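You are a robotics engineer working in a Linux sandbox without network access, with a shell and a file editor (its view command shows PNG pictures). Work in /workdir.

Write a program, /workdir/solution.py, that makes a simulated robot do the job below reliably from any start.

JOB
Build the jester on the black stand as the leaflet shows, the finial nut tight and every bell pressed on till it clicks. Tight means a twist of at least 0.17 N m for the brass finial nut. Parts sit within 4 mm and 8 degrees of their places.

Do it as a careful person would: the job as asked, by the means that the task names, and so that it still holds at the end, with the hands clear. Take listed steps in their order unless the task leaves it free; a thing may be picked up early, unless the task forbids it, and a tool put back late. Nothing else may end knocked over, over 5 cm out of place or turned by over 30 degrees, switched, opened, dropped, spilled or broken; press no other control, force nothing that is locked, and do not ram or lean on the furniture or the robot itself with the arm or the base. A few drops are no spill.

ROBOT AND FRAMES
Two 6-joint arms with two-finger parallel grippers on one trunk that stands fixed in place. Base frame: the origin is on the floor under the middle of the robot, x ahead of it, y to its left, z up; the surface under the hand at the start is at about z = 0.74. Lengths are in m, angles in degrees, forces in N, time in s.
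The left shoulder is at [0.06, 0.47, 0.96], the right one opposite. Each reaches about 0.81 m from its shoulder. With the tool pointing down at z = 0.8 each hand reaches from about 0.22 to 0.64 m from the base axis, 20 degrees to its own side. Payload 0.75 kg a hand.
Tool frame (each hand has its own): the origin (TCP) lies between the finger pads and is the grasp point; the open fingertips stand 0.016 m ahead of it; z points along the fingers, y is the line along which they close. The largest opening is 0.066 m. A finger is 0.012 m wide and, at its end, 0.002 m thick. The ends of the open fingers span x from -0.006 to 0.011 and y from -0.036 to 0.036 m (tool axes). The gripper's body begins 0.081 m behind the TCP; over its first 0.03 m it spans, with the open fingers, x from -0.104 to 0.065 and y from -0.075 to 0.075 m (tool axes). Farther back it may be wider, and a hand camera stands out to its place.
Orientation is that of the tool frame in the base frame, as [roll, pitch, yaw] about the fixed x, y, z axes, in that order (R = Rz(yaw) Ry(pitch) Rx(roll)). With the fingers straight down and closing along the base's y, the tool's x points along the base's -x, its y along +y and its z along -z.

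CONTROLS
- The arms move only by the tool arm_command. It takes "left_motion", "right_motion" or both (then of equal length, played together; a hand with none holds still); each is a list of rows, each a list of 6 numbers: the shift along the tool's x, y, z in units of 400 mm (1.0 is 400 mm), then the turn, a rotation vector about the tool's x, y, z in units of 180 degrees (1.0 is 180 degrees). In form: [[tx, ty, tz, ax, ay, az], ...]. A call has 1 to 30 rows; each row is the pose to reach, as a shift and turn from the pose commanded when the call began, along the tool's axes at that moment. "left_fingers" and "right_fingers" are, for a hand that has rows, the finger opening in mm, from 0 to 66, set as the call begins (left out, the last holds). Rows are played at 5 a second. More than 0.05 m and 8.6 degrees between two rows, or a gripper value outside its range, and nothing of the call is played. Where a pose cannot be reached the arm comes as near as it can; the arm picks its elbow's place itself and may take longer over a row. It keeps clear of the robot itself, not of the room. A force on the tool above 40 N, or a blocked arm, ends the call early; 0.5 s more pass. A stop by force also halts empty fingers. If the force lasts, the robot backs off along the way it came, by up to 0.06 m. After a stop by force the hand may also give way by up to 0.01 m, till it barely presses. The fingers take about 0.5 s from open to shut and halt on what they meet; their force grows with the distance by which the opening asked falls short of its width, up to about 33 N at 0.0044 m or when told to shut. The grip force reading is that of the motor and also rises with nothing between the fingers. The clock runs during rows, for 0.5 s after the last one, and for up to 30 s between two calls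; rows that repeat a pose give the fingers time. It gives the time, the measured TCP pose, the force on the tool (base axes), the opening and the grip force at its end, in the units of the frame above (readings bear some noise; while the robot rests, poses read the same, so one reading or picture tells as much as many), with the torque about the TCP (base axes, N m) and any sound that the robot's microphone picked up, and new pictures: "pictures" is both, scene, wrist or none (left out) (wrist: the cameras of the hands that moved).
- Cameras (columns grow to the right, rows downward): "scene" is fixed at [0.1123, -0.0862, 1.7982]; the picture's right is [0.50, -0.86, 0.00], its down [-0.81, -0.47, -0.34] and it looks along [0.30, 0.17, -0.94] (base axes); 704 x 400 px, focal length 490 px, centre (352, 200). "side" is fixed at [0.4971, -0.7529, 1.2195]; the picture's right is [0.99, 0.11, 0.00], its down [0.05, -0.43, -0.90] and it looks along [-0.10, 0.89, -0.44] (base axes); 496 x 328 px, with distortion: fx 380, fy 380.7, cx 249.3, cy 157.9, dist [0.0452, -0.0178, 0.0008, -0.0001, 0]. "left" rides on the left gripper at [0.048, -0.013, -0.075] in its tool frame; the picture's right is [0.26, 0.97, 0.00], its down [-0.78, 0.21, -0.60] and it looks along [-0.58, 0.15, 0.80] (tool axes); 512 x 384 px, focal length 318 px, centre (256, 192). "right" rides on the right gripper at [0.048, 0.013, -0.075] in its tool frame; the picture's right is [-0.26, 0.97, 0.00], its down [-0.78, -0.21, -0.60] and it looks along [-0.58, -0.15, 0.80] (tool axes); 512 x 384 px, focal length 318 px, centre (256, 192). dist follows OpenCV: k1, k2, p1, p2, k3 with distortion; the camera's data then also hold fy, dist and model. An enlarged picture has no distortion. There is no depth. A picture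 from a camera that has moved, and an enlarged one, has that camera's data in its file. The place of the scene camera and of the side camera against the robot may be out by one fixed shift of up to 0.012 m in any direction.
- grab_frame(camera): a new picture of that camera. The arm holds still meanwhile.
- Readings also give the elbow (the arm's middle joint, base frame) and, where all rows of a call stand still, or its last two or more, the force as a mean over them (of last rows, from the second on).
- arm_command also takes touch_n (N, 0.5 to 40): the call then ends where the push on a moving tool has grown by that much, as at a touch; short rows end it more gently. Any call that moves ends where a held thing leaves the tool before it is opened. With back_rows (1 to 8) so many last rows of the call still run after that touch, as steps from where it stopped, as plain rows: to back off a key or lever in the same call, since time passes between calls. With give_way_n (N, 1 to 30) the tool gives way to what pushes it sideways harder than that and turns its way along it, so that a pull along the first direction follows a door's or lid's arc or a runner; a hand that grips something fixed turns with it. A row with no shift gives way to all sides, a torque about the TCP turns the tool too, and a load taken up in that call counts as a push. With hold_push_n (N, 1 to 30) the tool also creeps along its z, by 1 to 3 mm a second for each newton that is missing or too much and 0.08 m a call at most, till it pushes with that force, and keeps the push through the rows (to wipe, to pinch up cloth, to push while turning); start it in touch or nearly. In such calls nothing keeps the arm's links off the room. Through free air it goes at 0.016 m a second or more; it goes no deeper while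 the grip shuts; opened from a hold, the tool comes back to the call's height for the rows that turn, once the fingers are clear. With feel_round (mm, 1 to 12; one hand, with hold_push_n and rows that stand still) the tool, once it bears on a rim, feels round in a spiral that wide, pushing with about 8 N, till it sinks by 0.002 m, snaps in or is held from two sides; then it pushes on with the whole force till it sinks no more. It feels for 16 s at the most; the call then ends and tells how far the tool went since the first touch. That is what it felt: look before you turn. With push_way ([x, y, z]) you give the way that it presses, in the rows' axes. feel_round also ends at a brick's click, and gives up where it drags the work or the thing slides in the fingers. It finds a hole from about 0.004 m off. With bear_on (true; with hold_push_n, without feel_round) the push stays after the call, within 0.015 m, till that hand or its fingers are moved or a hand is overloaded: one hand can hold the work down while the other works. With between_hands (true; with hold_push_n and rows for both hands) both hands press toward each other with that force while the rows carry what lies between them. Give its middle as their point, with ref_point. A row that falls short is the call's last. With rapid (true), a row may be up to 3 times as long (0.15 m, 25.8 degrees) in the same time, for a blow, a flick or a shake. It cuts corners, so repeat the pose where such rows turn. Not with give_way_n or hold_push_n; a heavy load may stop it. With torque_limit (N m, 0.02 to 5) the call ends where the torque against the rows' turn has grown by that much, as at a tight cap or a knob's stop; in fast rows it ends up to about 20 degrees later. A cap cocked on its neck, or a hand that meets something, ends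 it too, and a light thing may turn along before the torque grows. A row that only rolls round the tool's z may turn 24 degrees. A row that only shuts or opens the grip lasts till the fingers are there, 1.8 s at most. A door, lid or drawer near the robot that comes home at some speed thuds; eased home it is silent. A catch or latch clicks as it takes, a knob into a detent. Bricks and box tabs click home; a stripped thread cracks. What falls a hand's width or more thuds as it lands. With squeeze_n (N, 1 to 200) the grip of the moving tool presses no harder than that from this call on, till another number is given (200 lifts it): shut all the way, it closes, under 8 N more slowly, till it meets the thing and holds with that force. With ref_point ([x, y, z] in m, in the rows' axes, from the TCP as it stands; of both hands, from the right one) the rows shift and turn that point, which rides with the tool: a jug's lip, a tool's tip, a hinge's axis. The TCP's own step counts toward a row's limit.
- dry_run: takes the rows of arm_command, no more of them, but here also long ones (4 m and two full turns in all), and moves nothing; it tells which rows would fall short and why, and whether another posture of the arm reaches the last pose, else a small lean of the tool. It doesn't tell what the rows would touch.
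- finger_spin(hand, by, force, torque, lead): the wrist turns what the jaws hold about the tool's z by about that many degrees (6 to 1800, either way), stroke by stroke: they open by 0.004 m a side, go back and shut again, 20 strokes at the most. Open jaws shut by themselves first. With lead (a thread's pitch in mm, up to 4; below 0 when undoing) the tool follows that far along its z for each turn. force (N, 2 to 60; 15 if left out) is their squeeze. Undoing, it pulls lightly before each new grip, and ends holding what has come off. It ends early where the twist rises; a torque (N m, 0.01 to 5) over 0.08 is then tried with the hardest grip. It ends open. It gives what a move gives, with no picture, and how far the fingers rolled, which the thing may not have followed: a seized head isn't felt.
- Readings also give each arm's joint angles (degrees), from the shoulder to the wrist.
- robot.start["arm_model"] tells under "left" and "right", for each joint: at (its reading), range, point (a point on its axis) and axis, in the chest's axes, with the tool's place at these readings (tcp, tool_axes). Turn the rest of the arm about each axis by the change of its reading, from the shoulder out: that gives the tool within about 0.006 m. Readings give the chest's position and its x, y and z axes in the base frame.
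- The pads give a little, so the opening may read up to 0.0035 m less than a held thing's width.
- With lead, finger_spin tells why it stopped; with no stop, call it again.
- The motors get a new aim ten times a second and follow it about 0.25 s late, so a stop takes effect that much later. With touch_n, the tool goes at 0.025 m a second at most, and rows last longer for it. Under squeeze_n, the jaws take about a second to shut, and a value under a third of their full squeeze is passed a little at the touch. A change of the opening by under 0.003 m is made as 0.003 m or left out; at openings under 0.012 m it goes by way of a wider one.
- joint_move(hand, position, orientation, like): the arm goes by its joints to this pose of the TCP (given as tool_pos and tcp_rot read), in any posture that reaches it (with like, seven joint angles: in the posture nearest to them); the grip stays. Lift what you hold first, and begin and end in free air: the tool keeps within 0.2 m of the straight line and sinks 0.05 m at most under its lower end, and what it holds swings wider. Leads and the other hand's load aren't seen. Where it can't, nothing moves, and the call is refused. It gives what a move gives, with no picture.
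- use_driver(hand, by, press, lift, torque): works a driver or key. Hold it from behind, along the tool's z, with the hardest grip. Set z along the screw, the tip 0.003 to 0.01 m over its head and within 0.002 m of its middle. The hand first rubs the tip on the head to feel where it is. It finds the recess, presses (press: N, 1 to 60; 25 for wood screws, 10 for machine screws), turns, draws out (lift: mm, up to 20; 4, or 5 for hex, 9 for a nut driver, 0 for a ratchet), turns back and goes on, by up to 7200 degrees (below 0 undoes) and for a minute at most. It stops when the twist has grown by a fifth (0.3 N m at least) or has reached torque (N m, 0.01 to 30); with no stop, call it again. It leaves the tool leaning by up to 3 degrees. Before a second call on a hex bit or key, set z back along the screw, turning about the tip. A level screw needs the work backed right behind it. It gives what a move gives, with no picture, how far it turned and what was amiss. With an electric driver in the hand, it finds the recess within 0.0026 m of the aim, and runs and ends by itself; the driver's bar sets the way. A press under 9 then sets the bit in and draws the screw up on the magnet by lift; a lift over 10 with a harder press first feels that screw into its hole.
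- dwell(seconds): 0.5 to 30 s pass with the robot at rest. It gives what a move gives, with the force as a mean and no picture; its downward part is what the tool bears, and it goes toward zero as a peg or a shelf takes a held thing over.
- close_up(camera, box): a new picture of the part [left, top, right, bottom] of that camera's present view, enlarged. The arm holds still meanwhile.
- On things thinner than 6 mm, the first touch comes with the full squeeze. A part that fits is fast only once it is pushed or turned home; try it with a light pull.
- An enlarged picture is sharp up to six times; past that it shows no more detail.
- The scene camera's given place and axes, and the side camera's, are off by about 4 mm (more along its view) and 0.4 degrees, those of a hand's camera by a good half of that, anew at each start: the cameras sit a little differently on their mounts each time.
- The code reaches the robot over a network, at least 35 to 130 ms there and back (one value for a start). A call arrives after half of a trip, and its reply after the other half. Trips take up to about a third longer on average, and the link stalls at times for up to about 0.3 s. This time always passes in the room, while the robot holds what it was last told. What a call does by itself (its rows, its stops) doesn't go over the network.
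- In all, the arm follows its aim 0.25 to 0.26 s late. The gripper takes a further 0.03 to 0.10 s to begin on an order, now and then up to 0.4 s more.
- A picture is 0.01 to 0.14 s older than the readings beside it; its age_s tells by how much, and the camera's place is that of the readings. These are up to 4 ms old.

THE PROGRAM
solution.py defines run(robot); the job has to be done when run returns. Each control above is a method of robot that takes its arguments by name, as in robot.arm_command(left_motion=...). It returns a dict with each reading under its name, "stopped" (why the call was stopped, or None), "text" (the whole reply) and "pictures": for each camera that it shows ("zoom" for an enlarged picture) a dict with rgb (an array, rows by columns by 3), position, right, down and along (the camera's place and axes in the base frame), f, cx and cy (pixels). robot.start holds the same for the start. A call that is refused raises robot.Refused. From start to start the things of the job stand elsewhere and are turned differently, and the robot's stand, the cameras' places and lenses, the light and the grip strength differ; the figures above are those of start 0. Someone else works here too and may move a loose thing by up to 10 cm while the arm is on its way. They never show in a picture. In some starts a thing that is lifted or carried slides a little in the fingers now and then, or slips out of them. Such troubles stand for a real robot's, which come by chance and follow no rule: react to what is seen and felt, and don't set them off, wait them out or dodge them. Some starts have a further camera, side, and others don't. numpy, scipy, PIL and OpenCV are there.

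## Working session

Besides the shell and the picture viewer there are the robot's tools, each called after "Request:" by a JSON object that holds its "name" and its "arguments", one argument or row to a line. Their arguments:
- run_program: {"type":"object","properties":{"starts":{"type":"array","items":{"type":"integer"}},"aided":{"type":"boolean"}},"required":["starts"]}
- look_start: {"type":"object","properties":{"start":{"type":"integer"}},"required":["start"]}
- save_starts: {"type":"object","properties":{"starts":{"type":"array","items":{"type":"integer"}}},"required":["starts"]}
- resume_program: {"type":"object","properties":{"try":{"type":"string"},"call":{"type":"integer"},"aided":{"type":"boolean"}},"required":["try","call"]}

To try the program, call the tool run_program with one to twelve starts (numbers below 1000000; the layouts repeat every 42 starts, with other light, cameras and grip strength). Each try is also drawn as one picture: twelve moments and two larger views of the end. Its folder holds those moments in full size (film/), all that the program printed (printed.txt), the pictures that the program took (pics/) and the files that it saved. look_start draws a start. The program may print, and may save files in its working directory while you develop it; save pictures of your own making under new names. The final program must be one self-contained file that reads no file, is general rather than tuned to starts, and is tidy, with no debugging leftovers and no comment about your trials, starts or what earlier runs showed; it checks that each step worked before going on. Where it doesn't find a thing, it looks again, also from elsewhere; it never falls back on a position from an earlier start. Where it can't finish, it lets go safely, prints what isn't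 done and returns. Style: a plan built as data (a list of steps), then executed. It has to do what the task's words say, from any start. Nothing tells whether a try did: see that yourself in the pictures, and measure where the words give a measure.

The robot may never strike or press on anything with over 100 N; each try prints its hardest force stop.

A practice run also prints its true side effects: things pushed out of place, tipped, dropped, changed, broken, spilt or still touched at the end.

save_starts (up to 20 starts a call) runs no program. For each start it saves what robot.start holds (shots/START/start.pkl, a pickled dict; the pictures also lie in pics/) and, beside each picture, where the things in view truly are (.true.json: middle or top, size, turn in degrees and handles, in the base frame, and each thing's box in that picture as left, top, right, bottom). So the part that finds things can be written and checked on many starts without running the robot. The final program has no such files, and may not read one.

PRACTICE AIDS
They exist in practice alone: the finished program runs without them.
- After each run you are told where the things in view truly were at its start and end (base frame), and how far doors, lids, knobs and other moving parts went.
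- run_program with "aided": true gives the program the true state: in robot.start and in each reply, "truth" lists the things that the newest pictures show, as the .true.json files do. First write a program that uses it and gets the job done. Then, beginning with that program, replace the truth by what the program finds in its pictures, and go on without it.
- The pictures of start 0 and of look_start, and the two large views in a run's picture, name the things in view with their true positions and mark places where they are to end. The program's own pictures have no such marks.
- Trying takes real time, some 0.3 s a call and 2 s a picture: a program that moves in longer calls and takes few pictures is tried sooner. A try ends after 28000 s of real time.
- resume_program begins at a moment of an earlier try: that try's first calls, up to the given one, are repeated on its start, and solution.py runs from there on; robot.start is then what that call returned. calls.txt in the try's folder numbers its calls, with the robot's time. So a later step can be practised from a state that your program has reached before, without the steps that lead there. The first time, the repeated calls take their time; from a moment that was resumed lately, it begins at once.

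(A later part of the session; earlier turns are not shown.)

```bash
cd /workdir && cat src/h_*.py src/i_*.py src/j_*.py
```

```text
# ---------------------------------------------------------------- finding things

SEARCHED = np.array([[-0.185, -0.66], [0.36, 0.6]])


def attitudes(kind, lean):
    """Turns that cover the ways in which a kind of thing may lie, if it leans no more than so far."""
    spins = [0] if kind.symmetry == ROUND else range(0, 360 // kind.symmetry, 30 if lean else 10)
    leans = [(0, 0)] + list(itertools.product(range(0, 360, 30), range(30, lean + 1, 30)))
    heading, tilt, spin = np.array([way + (spin,) for way in leans for spin in spins]).T * DEG
    return turn(Z, heading) @ turn(Y, tilt) @ turn(Z, spin)


def distinct(poses, count, degrees):
    """The first so many poses that differ in their turn."""
    chosen = []
    while len(poses) and len(chosen) < count:
        chosen.append(poses[0])
        poses = poses[norm(gap(poses[0], poses)[:, 3:], axis=1) > degrees * DEG]
    return np.array(chosen)


def play_of(kind, metres, degrees, tilting=True):
    """The sizes of the likely shifts and turns of a resting thing, in its own axes."""
    tilt = min(degrees, kind.lean / 2) * tilting
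    return [metres, metres, metres * tilt / degrees], [tilt, tilt, degrees * (kind.symmetry != ROUND)]


def look_alikes(kind, pose):
    """The poses that may be taken for this one from afar."""
    middle = kind.shape.middle
    if kind.symmetry == ROUND:
        return shift(carry(pose, middle)) @ attitudes(kind, kind.lean) @ shift(-middle)
    if kind in HORNS:
        roll, flip = lattice(range(0, 360, 45), [0, 180]).T * DEG
        heart = HORN_PIN * MM / 2
        return pose @ shift(heart) @ turn(unit(heart), roll) @ turn(Y, flip) @ shift(-heart)
    return pose @ turn(Z, np.arange(0, 360 / kind.symmetry, 15) * DEG)


def best_fit(kind, poses, metres, degrees, pictures, others):
    fits = [fit(kind.shape, pose, free(*play_of(kind, metres, degrees), pose, swing(pose, kind.shape.middle)),
                pictures, others) for pose in poses]
    return max(fits, key=lambda f: f.share ** 2 * f.length * (1.15 if f.pose[2, 2] > 0.98 else 1))


class Search:
    """Finds things by their paints in whole pictures, leaving out what is known already."""

    def __init__(self, bench, pictures):
        self.bench, self.pictures = bench, pictures
        self.votes = [self.paint_votes(picture) for picture in pictures]
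        for thing in bench.things:
            self.explain(thing)

    def paint_votes(self, picture):
        """For each paint and pixel, whether a thing of that paint is there (100), is not (-100) or is hidden (0)."""
        places = picture.on_level(picture.pixels(1), MAT_Z).reshape(picture.rgb.shape)
        plan = carry(inverse(self.bench.mat), places)[..., :2]
        seen = ~picture.covered(picture.hands) & (plan[..., 0] > SEARCHED[0, 0])
        colours = picture.blurred(1.4)
        logs = np.log(colours + 12)
        surroundings = cv2.medianBlur(np.minimum(colours * 0.7, 255).astype(np.uint8), 45) / 0.7
        foreign = np.ones(seen.shape)
        for ground in (self.bench.on_mat(places, -10 * MM), ~self.bench.on_mat(places, 3 * MM)):
            near = ground & seen & (abs(plan) < MAT_HALF + 0.06).all(-1)
            if near.any():
                change = logs[ground] - np.median(logs[near], 0)
                foreign[ground] *= np.maximum(ramp(np.ptp(change, axis=1), 0.1, 0.2),
                                              ramp(abs(change[:, 1] + 0.1), 0.35, 0.5))
        foreign = np.maximum(foreign, ramp(norm(logs - np.log(surroundings + 12), axis=-1), 0.12, 0.3))
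        likeness = likenesses(colours) * foreign
        light, patch = logs[..., 1], np.ones((9, 9))
        glints = cv2.morphologyEx(light, cv2.MORPH_CLOSE, patch) - cv2.morphologyEx(light, cv2.MORPH_OPEN, patch)
        likeness[SILVER] = ramp(cv2.dilate(glints, patch), 0.2, 0.4) * ramp(np.ptp(logs, axis=-1), 0.4, 0.25)
        return ((200 * likeness - 100) * seen).astype(np.int8)

    def explain(self, thing):
        """Takes away the votes where a thing is, but for those of a horn that may lie on it."""
        for picture, votes in zip(self.pictures, self.votes):
            covered = picture.covered([thing.body])
            for paint in PAINTS:
                horn = paint in (RED, GREEN) and paint != thing.kind.paint
                votes[paint, covered] = np.maximum(votes[paint, covered], -40) if horn else 0

    def poll(self, paint, points):
        """Each picture's votes for a paint at a stack of points."""
        for picture, votes in zip(self.pictures, self.votes):
            uv = picture.project(points)
            columns, rows = np.moveaxis(np.clip(uv + 0.5, 0, picture.size - 1).astype(int), -1, 0)
            yield picture, votes[paint, rows, columns] * picture.shows(uv, 0) / 100

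    def places(self, kind, height):
        """Places where the pictures agree on a patch of the kind's paint, the clearest first."""
        cell = 4 * MM
        xs, ys = (np.arange(low, high, cell) for low, high in SEARCHED.T)
        found = []
        for level in (0.003, 0.02, 0.045) if kind in HORNS else (height,):
            points = carry(self.bench.mat, np.stack(np.broadcast_arrays(xs[:, None], ys, level), -1))
            votes = np.array([votes for _, votes in self.poll(kind.paint, points)])
            width = np.clip(0.25 * kind.shape.radius, 4 * MM, 20 * MM) / cell
            ayes, cast = (cv2.GaussianBlur(v.sum(0), (0, 0), width) for v in (np.maximum(votes, 0), abs(votes)))
            shares = ayes / (cast + 0.7)
            shares -= 0.8 * cv2.GaussianBlur(shares, (0, 0), 4 * width)
            peaks = (shares > 0.12) & (shares >= cv2.dilate(shares, np.ones((5, 5))))
            found += zip(shares[peaks], points[peaks])
        return [point for _, point in sorted(found, key=lambda place: -place[0])]

    def match(self, kind, poses, count, tilting):
        """Moves the most promising poses about till the shape's paints cover most votes."""
        shape, random = kind.shape, np.random.default_rng(0)
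        paints = shape.paints[shape.skin_faces]
        picked = random.choice(np.nonzero((paints == kind.paint) | (kind.lean > 90))[0], 200)
        points, normals = shape.skin[picked], shape.normals[shape.skin_faces[picked]]
        paints = np.where(np.isin(paints[picked], (kind.paint, DARK)), paints[picked], ANY)

        def marks(poses):
            places, facing, total = carry(poses, points), swing(poses, normals), 0
            for picture, votes in self.poll(paints, places):
                sights = origin(picture.pose) - places
                total = total + (votes * np.maximum(dot(facing, sights), 0) / dot(sights, sights) ** 1.5).sum(-1)
            return total

        poses = distinct(poses[np.argsort(-marks(poses))], 3 * count, 40 if kind.lean > 90 else 5)
        metres, degrees = play_of(kind, 0.08 * shape.radius, 10, tilting)
        for scale in (1, 0.8, 0.6, 0.4, 0.25):
            steps = np.r_[[np.zeros(6)], random.normal(size=(30, 6))] * scale
            moves = frame(steps[:, 3:] * degrees * DEG, steps[:, :3] * metres + shape.middle) @ shift(-shape.middle)
            trials = poses[:, None] @ moves
            results = marks(trials)
            poses = trials[range(len(poses)), results.argmax(1)]
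        return distinct(poses[np.argsort(-results.max(1))], count, 25)

    def candidate(self, kind, place, heart):
        """The best fit of a kind of thing whose paint has its heart near a place."""
        upright = shift(np.r_[place[:2], self.bench.floor(place) + heart[2]]) @ attitudes(kind, 0) @ shift(-heart)
        if kind is LEAFLET:
            x, y, yaw = lattice(np.arange(0.17, 0.33, 0.02), np.arange(-0.3, 0.31, 0.03), range(-24, 25, 8)).T
            upright = self.bench.mat @ shift(np.c_[x, y, 0 * x + TABLE_Z - MAT_Z]) @ turn(Z, yaw * DEG)
        if kind.symmetry == ROUND:
            poses = upright
        elif kind in HORNS:
            poses = self.match(kind, shift(place) @ attitudes(kind, kind.lean) @ shift(-heart), 5, True)
        else:
            poses = self.match(kind, upright, 2, False)
        if kind is HEAD:
            poses = np.r_[poses, self.match(kind, shift(place) @ attitudes(kind, kind.lean) @ shift(-heart), 2, True)]
        pictures = [picture for picture, vote in self.poll(kind.paint, place) if vote or kind.shape.radius > 0.03]
        return best_fit(kind, poses, 3.5 * MM, 5, pictures, self.bench.bodies())

    def find(self, kind):
        """Adds the likeliest further thing of a kind to the bench, if there is one."""
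        heart = kind.shape.skin[kind.shape.paints[kind.shape.skin_faces] == kind.paint].mean(0)
        tried, fits = [], []
        for place in self.places(kind, heart[2]):
            if len(tried) < 5 and all(norm(place - other) > 15 * MM for other in tried):
                tried.append(place)
                fits.append(self.candidate(kind, place, heart))
                for phantom in self.bench.phantoms:
                    if phantom.kind is kind and norm(origin(phantom.pose - fits[-1].pose)) < 12 * MM:
                        fits[-1].share *= 0.7
                if fits[-1].share > 0.55 * kind.clarity:
                    break
        best = max(fits, key=lambda f: f.share, default=None)
        if best and best.share > 0.25 * kind.clarity:
            self.bench.things.append(Thing(kind, best.pose))
            self.explain(self.bench.things[-1])


# ---------------------------------------------------------------- choosing grasps

LIFT = 0.03
STAND_OFF = 0.045
LEAST_ROOM = 0.6 * MM
DETOUR = 3.


def backed(pose, distance):
    return pose @ shift(-np.multiply.outer(distance, Z))


def spins(count):
    return turn(Z, np.arange(count) * 2 * np.pi / count)


def cheapest(options):
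    return min(options, key=lambda option: option[0])


def present_grasp(arm):
    width = np.array([arm.width + 2 * MM])
    return Grasps(inverse(arm.grip)[None], width, np.minimum(width + 7 * MM, FULLY_OPEN), np.zeros(1))


def rough_strain(arm, tools, grace=0.):
    """The strain of a stack of tool poses, quickly reckoned; infinite where the palm would be in the table."""
    strains = np.full(tools.shape[:-2], np.inf)
    lowest = (tools[..., 2, :3] @ PALM.quads[:, 0].T).min(-1) + tools[..., 2, 3]
    wrists = origin(tools) - arm.chain.hand * tools[..., :3, 2] - arm.chain.shoulder
    possible = (lowest > TABLE_Z + 6 * MM) & (norm(wrists, axis=-1) < arm.chain.upper + arm.chain.fore + 0.03)
    if possible.any():
        strains[possible] = strain(arm.chain.joints(tools[possible], rounds=1), grace)
    return strains


class Holds:
    """How well an arm can hold a thing by each of some grasps, at any of some poses and lifted from there."""

    def __init__(self, bench, arm, thing, grasps, poses, rise):
        self.arm, self.rise, self.room = arm, rise, Room(bench, arm, bench.bodies(thing))
        self.grasps, self.poses = grasps, np.reshape(poses, (-1, 4, 4))
        tools = self.poses[:, None] @ grasps.frame
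        self.grace = GRACE * (thing is arm.held)
        self.strains = sum(rough_strain(arm, at, self.grace) / 2 for at in (tools, shift(rise * Z) @ tools))
        self.strains += bench.whims(len(grasps.cost))
        for side in FINGERS:
            n, k = np.nonzero(self.strains < np.inf)
            fingers = tools[n, k] @ shift(side * grasps.opening[k, None] / 2 * Y)
            touching = self.room.room_for(carry(fingers, thinned(FINGERS[side].points, 8 * MM))) < LEAST_ROOM
            self.strains[n[touching], k[touching]] = np.inf
        self.costs = self.strains.min(0)
        self.cramps = {}

    def cramp(self, tool, grasp):
        """The cost of the nearness of other things to the hand; infinite if it would touch them."""
        lifts = shift(np.linspace(0, self.rise, int(self.rise / 0.015) + 2)[:, None] * Z) @ tool
        q = self.arm.chain.joints(np.r_[backed(tool, np.array([0, 0.01, 0.025, STAND_OFF])), lifts])
        room = self.room.clearance(q[:4], grasp.opening).min() if leeway(q).min() > -self.grace else 0
        if room > LEAST_ROOM:
            room = min(room, self.room.clearance(q[4:], grasp.width).min())
        return 3 * MM / (room + MM) if room > LEAST_ROOM else np.inf

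    def best(self, k):
        """The least cost of holding by one grasp, and the pose for it."""
        best = np.inf, None
        for n in np.argsort(self.strains[:, k]):
            if self.strains[n, k] + 0.2 >= best[0]:
                break
            tool = self.poses[n] @ self.grasps.frame[k]
            key = tuple(np.round(tool.ravel(), 4))
            if key not in self.cramps:
                self.cramps[key] = self.cramp(tool, self.grasps[k])
            best = cheapest([best, (self.strains[n, k] + self.cramps[key], self.poses[n])])
        return best


def best_grasp(*holds, patience=300):
    """The cost of the grasp that suits all the holds best, and that grasp."""
    least = holds[0].grasps.cost + sum(hold.costs for hold in holds)
    best = np.inf, None
    for k in np.argsort(least)[:patience]:
        cost = least[k]
        if cost + 0.3 >= best[0]:
            break
        for hold in holds:
            cost = cost + hold.best(k)[0] - hold.costs[k] if cost < best[0] else np.inf
        best = cheapest([best, (cost, holds[0].grasps[k])])
    return best


class Meeting:
    """How well a thing held by each of some grasps can be passed in the air to the hand that is to seat it."""

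    def __init__(self, bench, thing, grasps, puts):
        self.bench, self.thing, self.grasps, self.puts = bench, thing, grasps, puts
        self.taker, self.giver = puts.arm, bench.other(puts.arm)
        self.grace, self.margin = (GRACE, 3 * MM) if self.giver.held else (0, 6 * MM)
        places = lattice([bench.mat[0, 3] - 0.12], [-0.09, 0, 0.07], [MAT_Z + 0.11])
        turns = attitudes(thing.kind, 90) @ shift(-thing.kind.shape.middle)
        self.poses = (shift(places)[:, None] @ turns).reshape(-1, 4, 4)
        self.takes = []
        for k in np.argsort(puts.grasps.cost + puts.costs)[np.unique(np.geomspace(1, 600, 70).astype(int)) - 1]:
            take, cost = puts.grasps[k], puts.best(k)[0]
            if cost < np.inf:
                self.takes.append((cost + take.cost + rough_strain(self.taker, self.poses @ take.frame), take))
        self.costs = np.full(len(grasps.cost), min((costs.min() for costs, _ in self.takes), default=np.inf) + 2)

    def best(self, k):
        """The least cost for one grasp of the giver's, the thing's pose at the meeting, and the taker's grasp."""
        given = self.grasps.frame[k]
        hand, strains = cKDTree(carry(given, HAND)), rough_strain(self.giver, self.poses @ given, self.grace)
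        options = []
        for costs, take in self.takes:
            if norm(carry(given, FINGERTIP) - carry(take.frame, FINGERTIP)) > 9 * MM + self.margin:
                apart = hand.query(carry(take.frame, HAND), distance_upper_bound=0.02)[0].min()
                if apart > self.margin:
                    totals = costs + strains + 8 * MM / apart
                    options += [(totals[n], self.poses[n], take) for n in np.argsort(totals)[:4] if totals[n] < np.inf]
        for cost, pose, take in sorted(options, key=lambda option: option[0])[:12]:
            giving = self.giver.chain.joints(backed(pose @ given, np.array([0, STAND_OFF])))
            taking = self.taker.chain.joints(backed(pose @ take.frame, np.array([0, STAND_OFF])))
            others, offering = self.bench.bodies(self.thing), self.giver.bodies(giving[0])[2:]
            if (min(leeway(giving).min(), leeway(taking).min()) > -self.grace
                    and self.puts.room.room_for(carry(pose, self.thing.kind.shape.skin)) > 4 * self.margin
                    and Room(self.bench, self.giver, others).clearance(giving, 0.03).min() > 4 * self.margin
                    and Room(self.bench, self.taker, others + offering).clearance(taking, 0.03).min() > 4 * self.margin):
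                return cost, pose, take
        return np.inf, None, None


def resting_poses(bench, thing, arms):
    """Sets of poses for setting a thing down where the mat is free and the arms reach it, the best first."""
    shape = thing.kind.shape
    spots = carry(bench.mat, lattice(np.arange(-0.15, 0.151, 0.015), np.arange(-0.39, 0.391, 0.015), [0]))
    taken = cKDTree(np.concatenate([carry(pose, other.skin)[:, :2] for other, pose in bench.bodies(thing)]))
    room = (taken.query(spots[:, :2])[0] - shape.radius) * bench.on_mat(spots, 0.025 + shape.radius / 2)
    costs = 0.05 / np.clip(room, 1e-6, 0.08) + sum((norm(spots - arm.chain.shoulder, axis=1) / 0.6) ** 6 for arm in arms)
    for lifts in ([0, 3 * MM], [0, 3 * MM], [6 * MM, 12 * MM], [12 * MM, 25 * MM]):
        spot = spots[costs.argmin()]
        costs[norm(spots - spot, axis=1) < 0.05] += 1
        toward = azimuth(arms[-1].chain.shoulder - spot) - azimuth(thing.lay[:3, 2])
        sides = turn(X, np.array([90, -90] if thing.kind in HORNS else [0]) * DEG)
        as_it_lay = [turn(Z, toward + np.arange(-far, far + 1, 15) * DEG) @ frame(rotvec_of(thing.lay)) for far in (30, 90, 180)]
        for turns, lift in itertools.product([np.concatenate(spins(ROUND) @ sides[:, None])] + as_it_lay, lifts):
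            low = swing(turns, shape.skin)[..., 2].min(-1) - lift
            yield shift(spot - swing(turns, shape.middle) * [1, 1, 0] - low[:, None] * Z) @ turns


# ---------------------------------------------------------------- looking over the bench

OUTLOOKS = {'left': [(0, 0.2, 0), (-0.04, 0.33, 80), (0.04, 0.3, 155), (-0.05, 0.08, -80), (0.03, 0.25, -155),
                     (0.02, -0.05, 40)],
            'right': [(-0.04, -0.1, 0), (0.12, -0.2, 80), (0.05, -0.3, 155), (-0.05, -0.33, -80),
                      (-0.03, -0.17, -155), (0.12, -0.38, -40)]}


def locate_mat(bench):
    for arm in bench.arms:
        arm.take_aim()
        bench.park(arm)
    shots = [reply['pictures']['scene'] for reply in (bench.robot.start, bench.robot.grab_frame(camera='scene'))]
    between_arms = lattice(np.arange(0.36, 0.58, 0.01), np.arange(-0.2, 0.3, 0.01), [MAT_Z])
    gain = Picture(shots[1], stated_pose(shots[1])).balance(between_arms)
    bench.mat, share = find_mat([Picture(shot, stated_pose(shot), gain) for shot in shots])
    if share < 0.3:
        raise Setback('the mat is not in sight')


def calibrate(bench, arm):
    """Calibrates an arm on the mat's grid and its camera on its fingers; returns the pictures taken."""
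    chain, pictures, postures = arm.chain, [], []
    for x, y, roll in OUTLOOKS[arm.side]:
        bench.overlook(arm, carry(bench.mat, [x, y, 0]), roll * DEG)
        if not pictures:
            places = lattice(np.arange(-0.14, 0.14, 0.005), np.arange(-0.38, 0.38, 0.005), [0])
            arm.gain = arm.gain * bench.shoot(arm).balance(carry(bench.mat, places))
        pictures.append(bench.sight_grid(arm))
        postures.append(arm.q)
    if len(arm.sightings) < 4:
        raise Setback('the %s camera does not make out the grid' % arm.side)
    from_tool = [Picture(picture.data, chain.mount, arm.gain, slack=0.) for picture in pictures]
    fingers = fit(OPEN, np.eye(4), free(2 * MM, 0.25, about=origin(chain.mount)), from_tool)
    chain.fix_camera(inverse(fingers.pose) @ chain.mount)
    chain.calibrate(arm.sightings)
    for picture, q in zip(pictures, postures):
        picture.pose, picture.hands[:2] = chain.predict(q)[0], arm.bodies(q)[:2]
    bench.park(arm)
    return pictures


def survey(bench):
    locate_mat(bench)
    take_stock(bench, [picture for arm in bench.arms for picture in calibrate(bench, arm)])


def take_stock(bench, pictures):
    """Looks in the pictures for all the things that are not known."""
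    search = Search(bench, pictures)
    for number, kind in enumerate(STOCK):
        if len(bench.those(kind)) == STOCK[:number].count(kind):
            search.find(kind)


def look_for(bench, kind):
    """Looks round the place where a kind of thing was last missed, then ever wider, till a loose one is known."""
    missed = [thing.middle for thing in bench.phantoms if thing.kind is kind]
    rounds = [missed[-1] + np.c_[ring_of(0.06, 4), [0] * 4]] if missed else []
    rounds += [carry(bench.mat, lattice(xs, ys, [0])) for xs, ys in
               (([-0.07, 0.12], np.linspace(-0.4, 0.4, 6)), ([-0.1, 0.05, 0.2], np.linspace(-0.52, 0.48, 7)))]
    for points in rounds:
        pictures = []
        for number, point in enumerate(sorted(points, key=lambda point: point[1])):
            arm = bench.nearest_arm(point)
            bench.make_way_for(arm)
            bench.overlook(arm, np.r_[point[:2], MAT_Z], wrapped(2.2 * number, 5.2))
            pictures.append(bench.sight_grid(arm))
        take_stock(bench, pictures)
        if any(not thing.host for thing in bench.those(kind)):
            return
    raise Setback('no %s is in sight' % kind.name)


def inspect(bench, thing):
    """Finds out from close by just how a loose thing lies; forgets it if it is not there."""
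    kind, arm, supposed = thing.kind, bench.nearest_arm(thing.middle), thing.pose
    for _ in range(3):
        before, others = thing.middle, bench.bodies(thing)
        _, pictures = bench.views(arm, thing)
        seen = best_fit(kind, [thing.pose], 4 * MM, 8, pictures, others)
        for _ in range(1 + (kind in HORNS)):
            seen = best_fit(kind, look_alikes(kind, seen.pose), 2.5 * MM, 12, pictures, others)
        if seen.share < 0.25 * kind.clarity:
            break
        thing.pose = seen.pose
        if seen.share > 0.62 * kind.clarity and norm(thing.middle - before) < 6 * MM:
            return
    thing.pose = supposed
    bench.forget(thing)
```

```bash
cd /workdir && cat src/k_*.py src/l_*.py
```

```text
# ---------------------------------------------------------------- taking, passing and setting down

PINCH = FINGERTIP - 4 * MM * Z


def close_on(bench, arm, thing, grasp, squeeze=200):
    """Takes a last look at a thing, brings the fingers round it and shuts them."""
    kind = thing.kind
    bench.make_way_for(arm)
    arm.fingers(grasp.opening)
    bench.travel(arm, arm.chain.joints(backed(thing.pose @ grasp.frame, STAND_OFF)))
    bench.sight_grid(arm)
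    picture = bench.shoot(arm, thing.middle, kind.shape.radius + 8 * MM)
    metres, degrees = (1.5 * MM, 2.5) if bench.other(arm).held else ([1.5 * MM, 1.5 * MM, 0.3 * MM], [0.7, 0.7, 1.5])
    seen = bench.refit(thing, free(metres, degrees, about=thing.middle - origin(thing.pose)), [picture])
    if seen.share < 0.45 * kind.clarity:
        raise Setback('the %s has moved' % kind.name)
    tool = seen.pose @ grasp.frame
    arm.glide(backed(tool, 0.03))
    arm.settle(backed(tool, 0.02), tool[:3, 2], within=0.6 * MM)
    arm.glide(tool, 3 * MM)
    arm.top_up(tool)
    if norm(carry(arm.pose, FINGERTIP) - carry(tool, FINGERTIP)) > 4 * MM:
        raise Setback('the fingers do not get round the %s' % kind.name)
    arm.fingers(0, 7, squeeze_n=squeeze)
    if arm.width < 0.8 * grasp.width - 3 * MM:
        raise Setback('the fingers missed the %s' % kind.name)
    grip = inverse(arm.pose) @ seen.pose
    arm.held, arm.grip = thing, shift(-carry(grip @ grasp.frame, PINCH)[1] * Y) @ grip


def check_grip(bench, arm):
    """Sees how the held thing sits in the fingers; returns the picture."""
    thing, kind = arm.held, arm.held.kind
    picture = bench.shoot(arm, thing.middle, min(kind.shape.radius + 12 * MM, 0.055))
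    picture.slack = 0.05 * MM

    def refit(rotvec, scale):
        pose = arm.pose @ frame(rotvec, PINCH) @ shift(-PINCH) @ arm.grip
        freedom = free([MM, 0.4 * MM, MM], [2, 3, 2], arm.pose, carry(arm.pose, PINCH) - origin(pose))
        return fit(kind.shape, pose, scale * freedom, [picture], bench.bodies(thing))

    seen = refit(0 * Z, 1)
    if seen.share < 0.9 * kind.clarity:
        turns = lattice([-20, 0, 20], [-40, -20, 0, 20, 40], [-22, 0, 22]) if kind.lean > 90 else np.outer([-12, 0, 12], Y)
        other = max((refit(rotvec * DEG, 3) for rotvec in turns), key=lambda f: f.share * f.length)
        seen = other if other.share > 1.15 * seen.share else seen
    if seen.share < 0.45 * kind.clarity:
        raise Setback('the %s is not made out in the fingers' % kind.name)
    thing.pose, arm.grip = seen.pose, inverse(arm.pose) @ seen.pose
    return picture


def pick_up(bench, arm, thing, grasp, squeeze=200):
    thing.lay, rise = thing.pose, lift_for(bench, thing)
    close_on(bench, arm, thing, grasp, squeeze)
    arm.slide(rise * Z)
    arm.fingers(0, 2, squeeze_n=200)
    check_grip(bench, arm)


def lift_for(bench, thing):
    """How far a thing has to go straight up to be free."""
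    post = carry(bench.those(STAND)[0].pose, POST_TOP * MM * Z) - origin(thing.pose)
    return max(LIFT, post[2] + 0.015) if norm(post[:2]) < 10 * MM else LIFT


def let_go(arm):
    arm.held = None
    arm.fingers(arm.width + 10 * MM)
    arm.glide(backed(arm.pose, STAND_OFF), 4 * MM)


def set_down(bench, arm, next_arm):
    """Sets the held thing down where the arm that takes it next will reach it well."""
    thing = arm.held
    for poses in resting_poses(bench, thing, [arm, next_arm]):
        cost, pose = Holds(bench, arm, thing, present_grasp(arm), poses, LIFT).best(0)
        if cost < np.inf:
            tool = pose @ inverse(arm.grip)
            bench.make_way_for(arm)
            bench.travel(arm, arm.chain.joints(shift(LIFT * Z) @ tool))
            arm.settle(shift(8 * MM * Z) @ tool, -Z, within=1.5 * MM)
            arm.glide(shift(-1.5 * MM * Z) @ tool, 2 * MM)
            return let_go(arm)
    raise Setback('there is no way to set the %s down' % thing.kind.name)


def hand_over(bench, giver, puts):
    thing, taker = giver.held, puts.arm
    cost, pose, grasp = Meeting(bench, thing, present_grasp(giver), puts).best(0)
    if cost == np.inf:
        raise Setback('the %s cannot be passed on as it is held' % thing.kind.name)
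    bench.travel(giver, giver.chain.joints(pose @ inverse(giver.grip)))
    check_grip(bench, giver)
    close_on(bench, taker, thing, grasp)
    let_go(giver)
    check_grip(bench, taker)
    bench.park(giver)


def fetch(bench, thing, seats, rise, sight_seat):
    """Gets a thing into a hand that can seat it, by way of the other hand or the mat if need be; returns that arm."""
    kind = thing.kind
    for _ in range(4):
        inspect(bench, thing)
        picks = {arm: Holds(bench, arm, thing, kind.grasps, thing.pose, lift_for(bench, thing)) for arm in bench.arms}
        puts = {arm: Holds(bench, arm, thing, kind.grasps, seats, rise) for arm in bench.arms}
        put_cost, _, fitter = cheapest((*best_grasp(puts[arm]), arm) for arm in bench.arms)
        if put_cost == np.inf:
            raise Setback('neither hand can bring the %s to its place' % kind.name)
        ways = [(*best_grasp(picks[arm], puts[arm]), arm, arm) for arm in bench.arms]
        reaches = list(picks.values())
        if kind.makeshifts and cheapest(ways)[0] > DETOUR:
            for arm in bench.arms:
                giver = bench.other(arm)
                if picks[giver].costs.min() < np.inf:
                    meeting = Meeting(bench, thing, kind.grasps, puts[arm])
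                    ways.append((*best_grasp(picks[giver], meeting, patience=50), giver, arm))
            reaches += [Holds(bench, arm, thing, kind.makeshifts, thing.pose, LIFT) for arm in bench.arms]
        cost, grasp, picker, arm = cheapest(ways)
        pick_cost, relay_grasp, relay_arm = cheapest((*best_grasp(holds), holds.arm) for holds in reaches)
        if cost < pick_cost + put_cost + DETOUR:
            sight_seat(arm)
            pick_up(bench, picker, thing, grasp)
            if picker is not arm:
                hand_over(bench, picker, puts[arm])
            return arm
        if pick_cost == np.inf:
            raise Setback('neither hand can get hold of the %s' % kind.name)
        pick_up(bench, relay_arm, thing, relay_grasp, 12)
        set_down(bench, relay_arm, fitter)
    raise Setback('the %s does not come to lie handily' % kind.name)


# ---------------------------------------------------------------- fitting things on

def tip_of(kind):
    """The point of a thing that meets its host first."""
    return -TENON * MM * Z * (kind in HORNS)


class Guide:
    """Moves a held thing along the vertical through its seat; heights count from there."""

    def __init__(self, bench, arm, host, seat):
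        self.bench, self.arm, self.host, self.seat = bench, arm, host, host.pose @ seat
        self.tip = tip_of(arm.held.kind)
        self.offset, self.spin = np.zeros(3), 0.

    @property
    def point(self):
        return carry(self.arm.grip, self.tip)

    @property
    def miss(self):
        return carry(self.arm.pose, self.point) - carry(self.seat, self.tip)

    @property
    def height(self):
        return self.miss[2]

    def tool(self, height):
        return shift(self.offset + height * Z) @ self.seat @ turn(Z, self.spin) @ inverse(self.arm.grip)

    def press(self, force):
        self.arm.exert(self.arm.chain.joints(self.tool(self.height)), self.point, np.outer([-force] * 3, Z))

    def sink(self, height, stride, forces):
        """Goes down stride by stride, pressing where the thing hangs back; False if it is held up."""
        goal = self.height
        while goal > height:
            goal = max(height, min(goal, self.height) - stride)
            self.arm.glide(self.tool(goal), max(2 * MM, stride / 5))
            if self.height > goal + 2.5 * MM:
                for force in forces:
                    self.press(force)
                    if self.height < goal + 1.4 * MM:
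                        break
                else:
                    return False
        return True

    def lift(self, entry):
        self.arm.glide(self.tool(entry + 9 * MM), 3 * MM)
        check_grip(self.bench, self.arm)

    def enter(self, entry):
        """Gets the thing started: where it lands on the rim, it is lifted and tried at the next likeliest place."""
        places = lattice(*[np.arange(-4, 4.1, 0.25) * MM] * 2, [0])
        belief, drift = np.exp(-dot(places, places) / (2 * (1.3 * MM) ** 2)), np.zeros(3)
        for peck in range(12):
            self.offset = places[belief.argmax()] - drift
            self.arm.settle(self.tool(entry + 2.5 * MM), -Z, self.point)
            if self.sink(max(0, entry - 22 * MM), 8 * MM if entry < 8 * MM else 5 * MM, (6, 11)):
                return
            belief *= 1 - 0.9 * np.exp(-(norm((places - self.miss)[:, :2], axis=1) / (1.1 * MM)) ** 4)
            drift += 0.5 * (self.miss * [1, 1, 0] - self.offset - drift)
            if self.height < entry - 5 * MM:
                self.spin = (-1) ** peck * 4 * DEG
            self.lift(entry)
        raise Setback('the %s does not go on' % self.arm.held.kind.name)


def slide_home(guide, entry):
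    guide.enter(entry)
    if not guide.sink(0, 15 * MM, (6, 12, 18, 25)):
        raise Setback('the %s jams' % guide.arm.held.kind.name)
    for force in (6, 12):
        guide.press(force)


def press_bell(guide, hardest):
    """Presses ever harder, toward the host's own seat and tipping along with it; tells whether the bell clicked."""
    arm, start = guide.arm, guide.arm.pose
    pinch = carry(start, PINCH)
    lever = pinch - origin(guide.host.pose)
    way = -Z - 0.5 * unit(lever)[2] * unit(lever * [1, 1, 0])
    for force, rocking in [(force, 0) for force in range(7, hardest + 1, 3)] + [(hardest - 2, 4)]:
        moved = carry(arm.pose, PINCH) - pinch
        tool = frame(np.cross(lever, moved) / dot(lever, lever), pinch + moved * Z) @ shift(-pinch) @ start
        sideways = np.r_[ring_of(rocking, 8 if rocking else 1), np.zeros((2, 2))] @ [X, Y]
        arm.exert(arm.chain.joints(tool), PINCH, force * way + sideways)
        if re.search('snap|click', arm.heard):
            return True
    return False


def click_on(guide, entry):
    guide.arm.heard = ''
    for hardest in (19, 25, 28):
        guide.enter(entry)
        if press_bell(guide, hardest):
            return
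        guide.arm.ease()
        guide.lift(entry)
    raise Setback('the %s does not click' % guide.arm.held.kind.name)


def follow_host(bench, host, pictures):
    """Notes where whole pictures show a built thing; tells whether they do."""
    tilt = 0 if host.kind is STAND else 2
    freedom = free([2.5 * MM, 2.5 * MM, tilt * MM], [tilt, tilt, 2 * tilt], about=host.middle - origin(host.pose))
    seen = bench.refit(host, freedom, pictures)
    if seen.share > 0.45 * host.kind.clarity:
        bench.move(host, seen.pose)
    return seen.share > 0.45 * host.kind.clarity


def follow_stand(bench, pictures):
    """Finds the stand with all that is on it in whole pictures, going out from where it was."""
    stand = bench.those(STAND)[0]
    before, steps = stand.pose, np.arange(-8, 9) * 13 * MM
    base = next((ruff for ruff in bench.those(RUFF) if ruff.host), stand)
    for step in sorted(lattice(steps, steps, [0]), key=norm):
        bench.move(stand, shift(step) @ before)
        for _ in range(2):
            seen = bench.refit(base, free([4 * MM, 4 * MM, 0], [0, 0, 6 * (base is not stand)]), pictures)
            bench.move(stand, seen.pose @ inverse(base.pose) @ stand.pose)
        if seen.share > 0.5 * base.kind.clarity:
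            return
    bench.move(stand, before)


def sight_host(bench, arm, host, mouth):
    """Measures where a built thing is, above all round its point that is to take the next one."""
    kind = host.kind
    for _ in range(2):
        point = carry(host.pose, mouth)
        whole, close = bench.views(arm, host, 42, point, 0.03 if kind is STAND else 0.022)
        if not follow_host(bench, host, whole):
            follow_stand(bench, whole)
        elif norm(carry(host.pose, mouth) - point) < 8 * MM:
            break
    freedom = free([1.2 * MM, 1.2 * MM, 0.7 * MM], [0, 0, 6 * (kind is STAND)])
    starts = host.pose @ turn(Z, np.arange(-45, 45, 15) * DEG) if kind is STAND else [host.pose]
    seen = max((fit(kind.shape, pose, freedom, close, bench.bodies(host)) for pose in starts), key=lambda f: f.length)
    if seen.share < 0.4 * kind.clarity:
        raise Setback('the %s is not where it was' % kind.name)
    bench.move(host, seen.pose)


def check_host(bench, arm, host, mouth):
    """A last look from over the seat, past the held thing."""
    picture = bench.shoot(arm) if host.kind is STAND else bench.shoot(arm, carry(host.pose, mouth), 0.022)
    picture.slack = 0.05 * MM
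    seen = bench.refit(host, free([MM, MM, 0.5 * MM], 0), [picture])
    if seen.share > 0.5 * host.kind.clarity and host.kind is not STAND:
        bench.move(host, seen.pose)
    elif seen.share < 0.25 * host.kind.clarity and seen.length > 0.05 * seen.share:
        raise Setback('the %s has moved' % host.kind.name)


def is_seated(bench, arm, thing, host, seat):
    """Looks whether a thing is on its seat; notes its pose if it is near."""
    thing.pose = host.pose @ seat
    whole, close = bench.views(arm, thing, 45)
    follow_host(bench, host, whole)
    thing.pose = seat = host.pose @ seat
    seen = bench.refit(thing, free([1.5 * MM, 1.5 * MM, 3 * MM], 3, about=thing.middle - origin(seat)), close)
    off = gap(seat, seen.pose) * np.r_[[1] * 5, thing.kind.symmetry != ROUND]
    thing.pose = seen.pose
    return seen.share > 0.45 * thing.kind.clarity and norm(off[:3]) < 3.5 * MM and norm(off[3:]) < 10 * DEG
```

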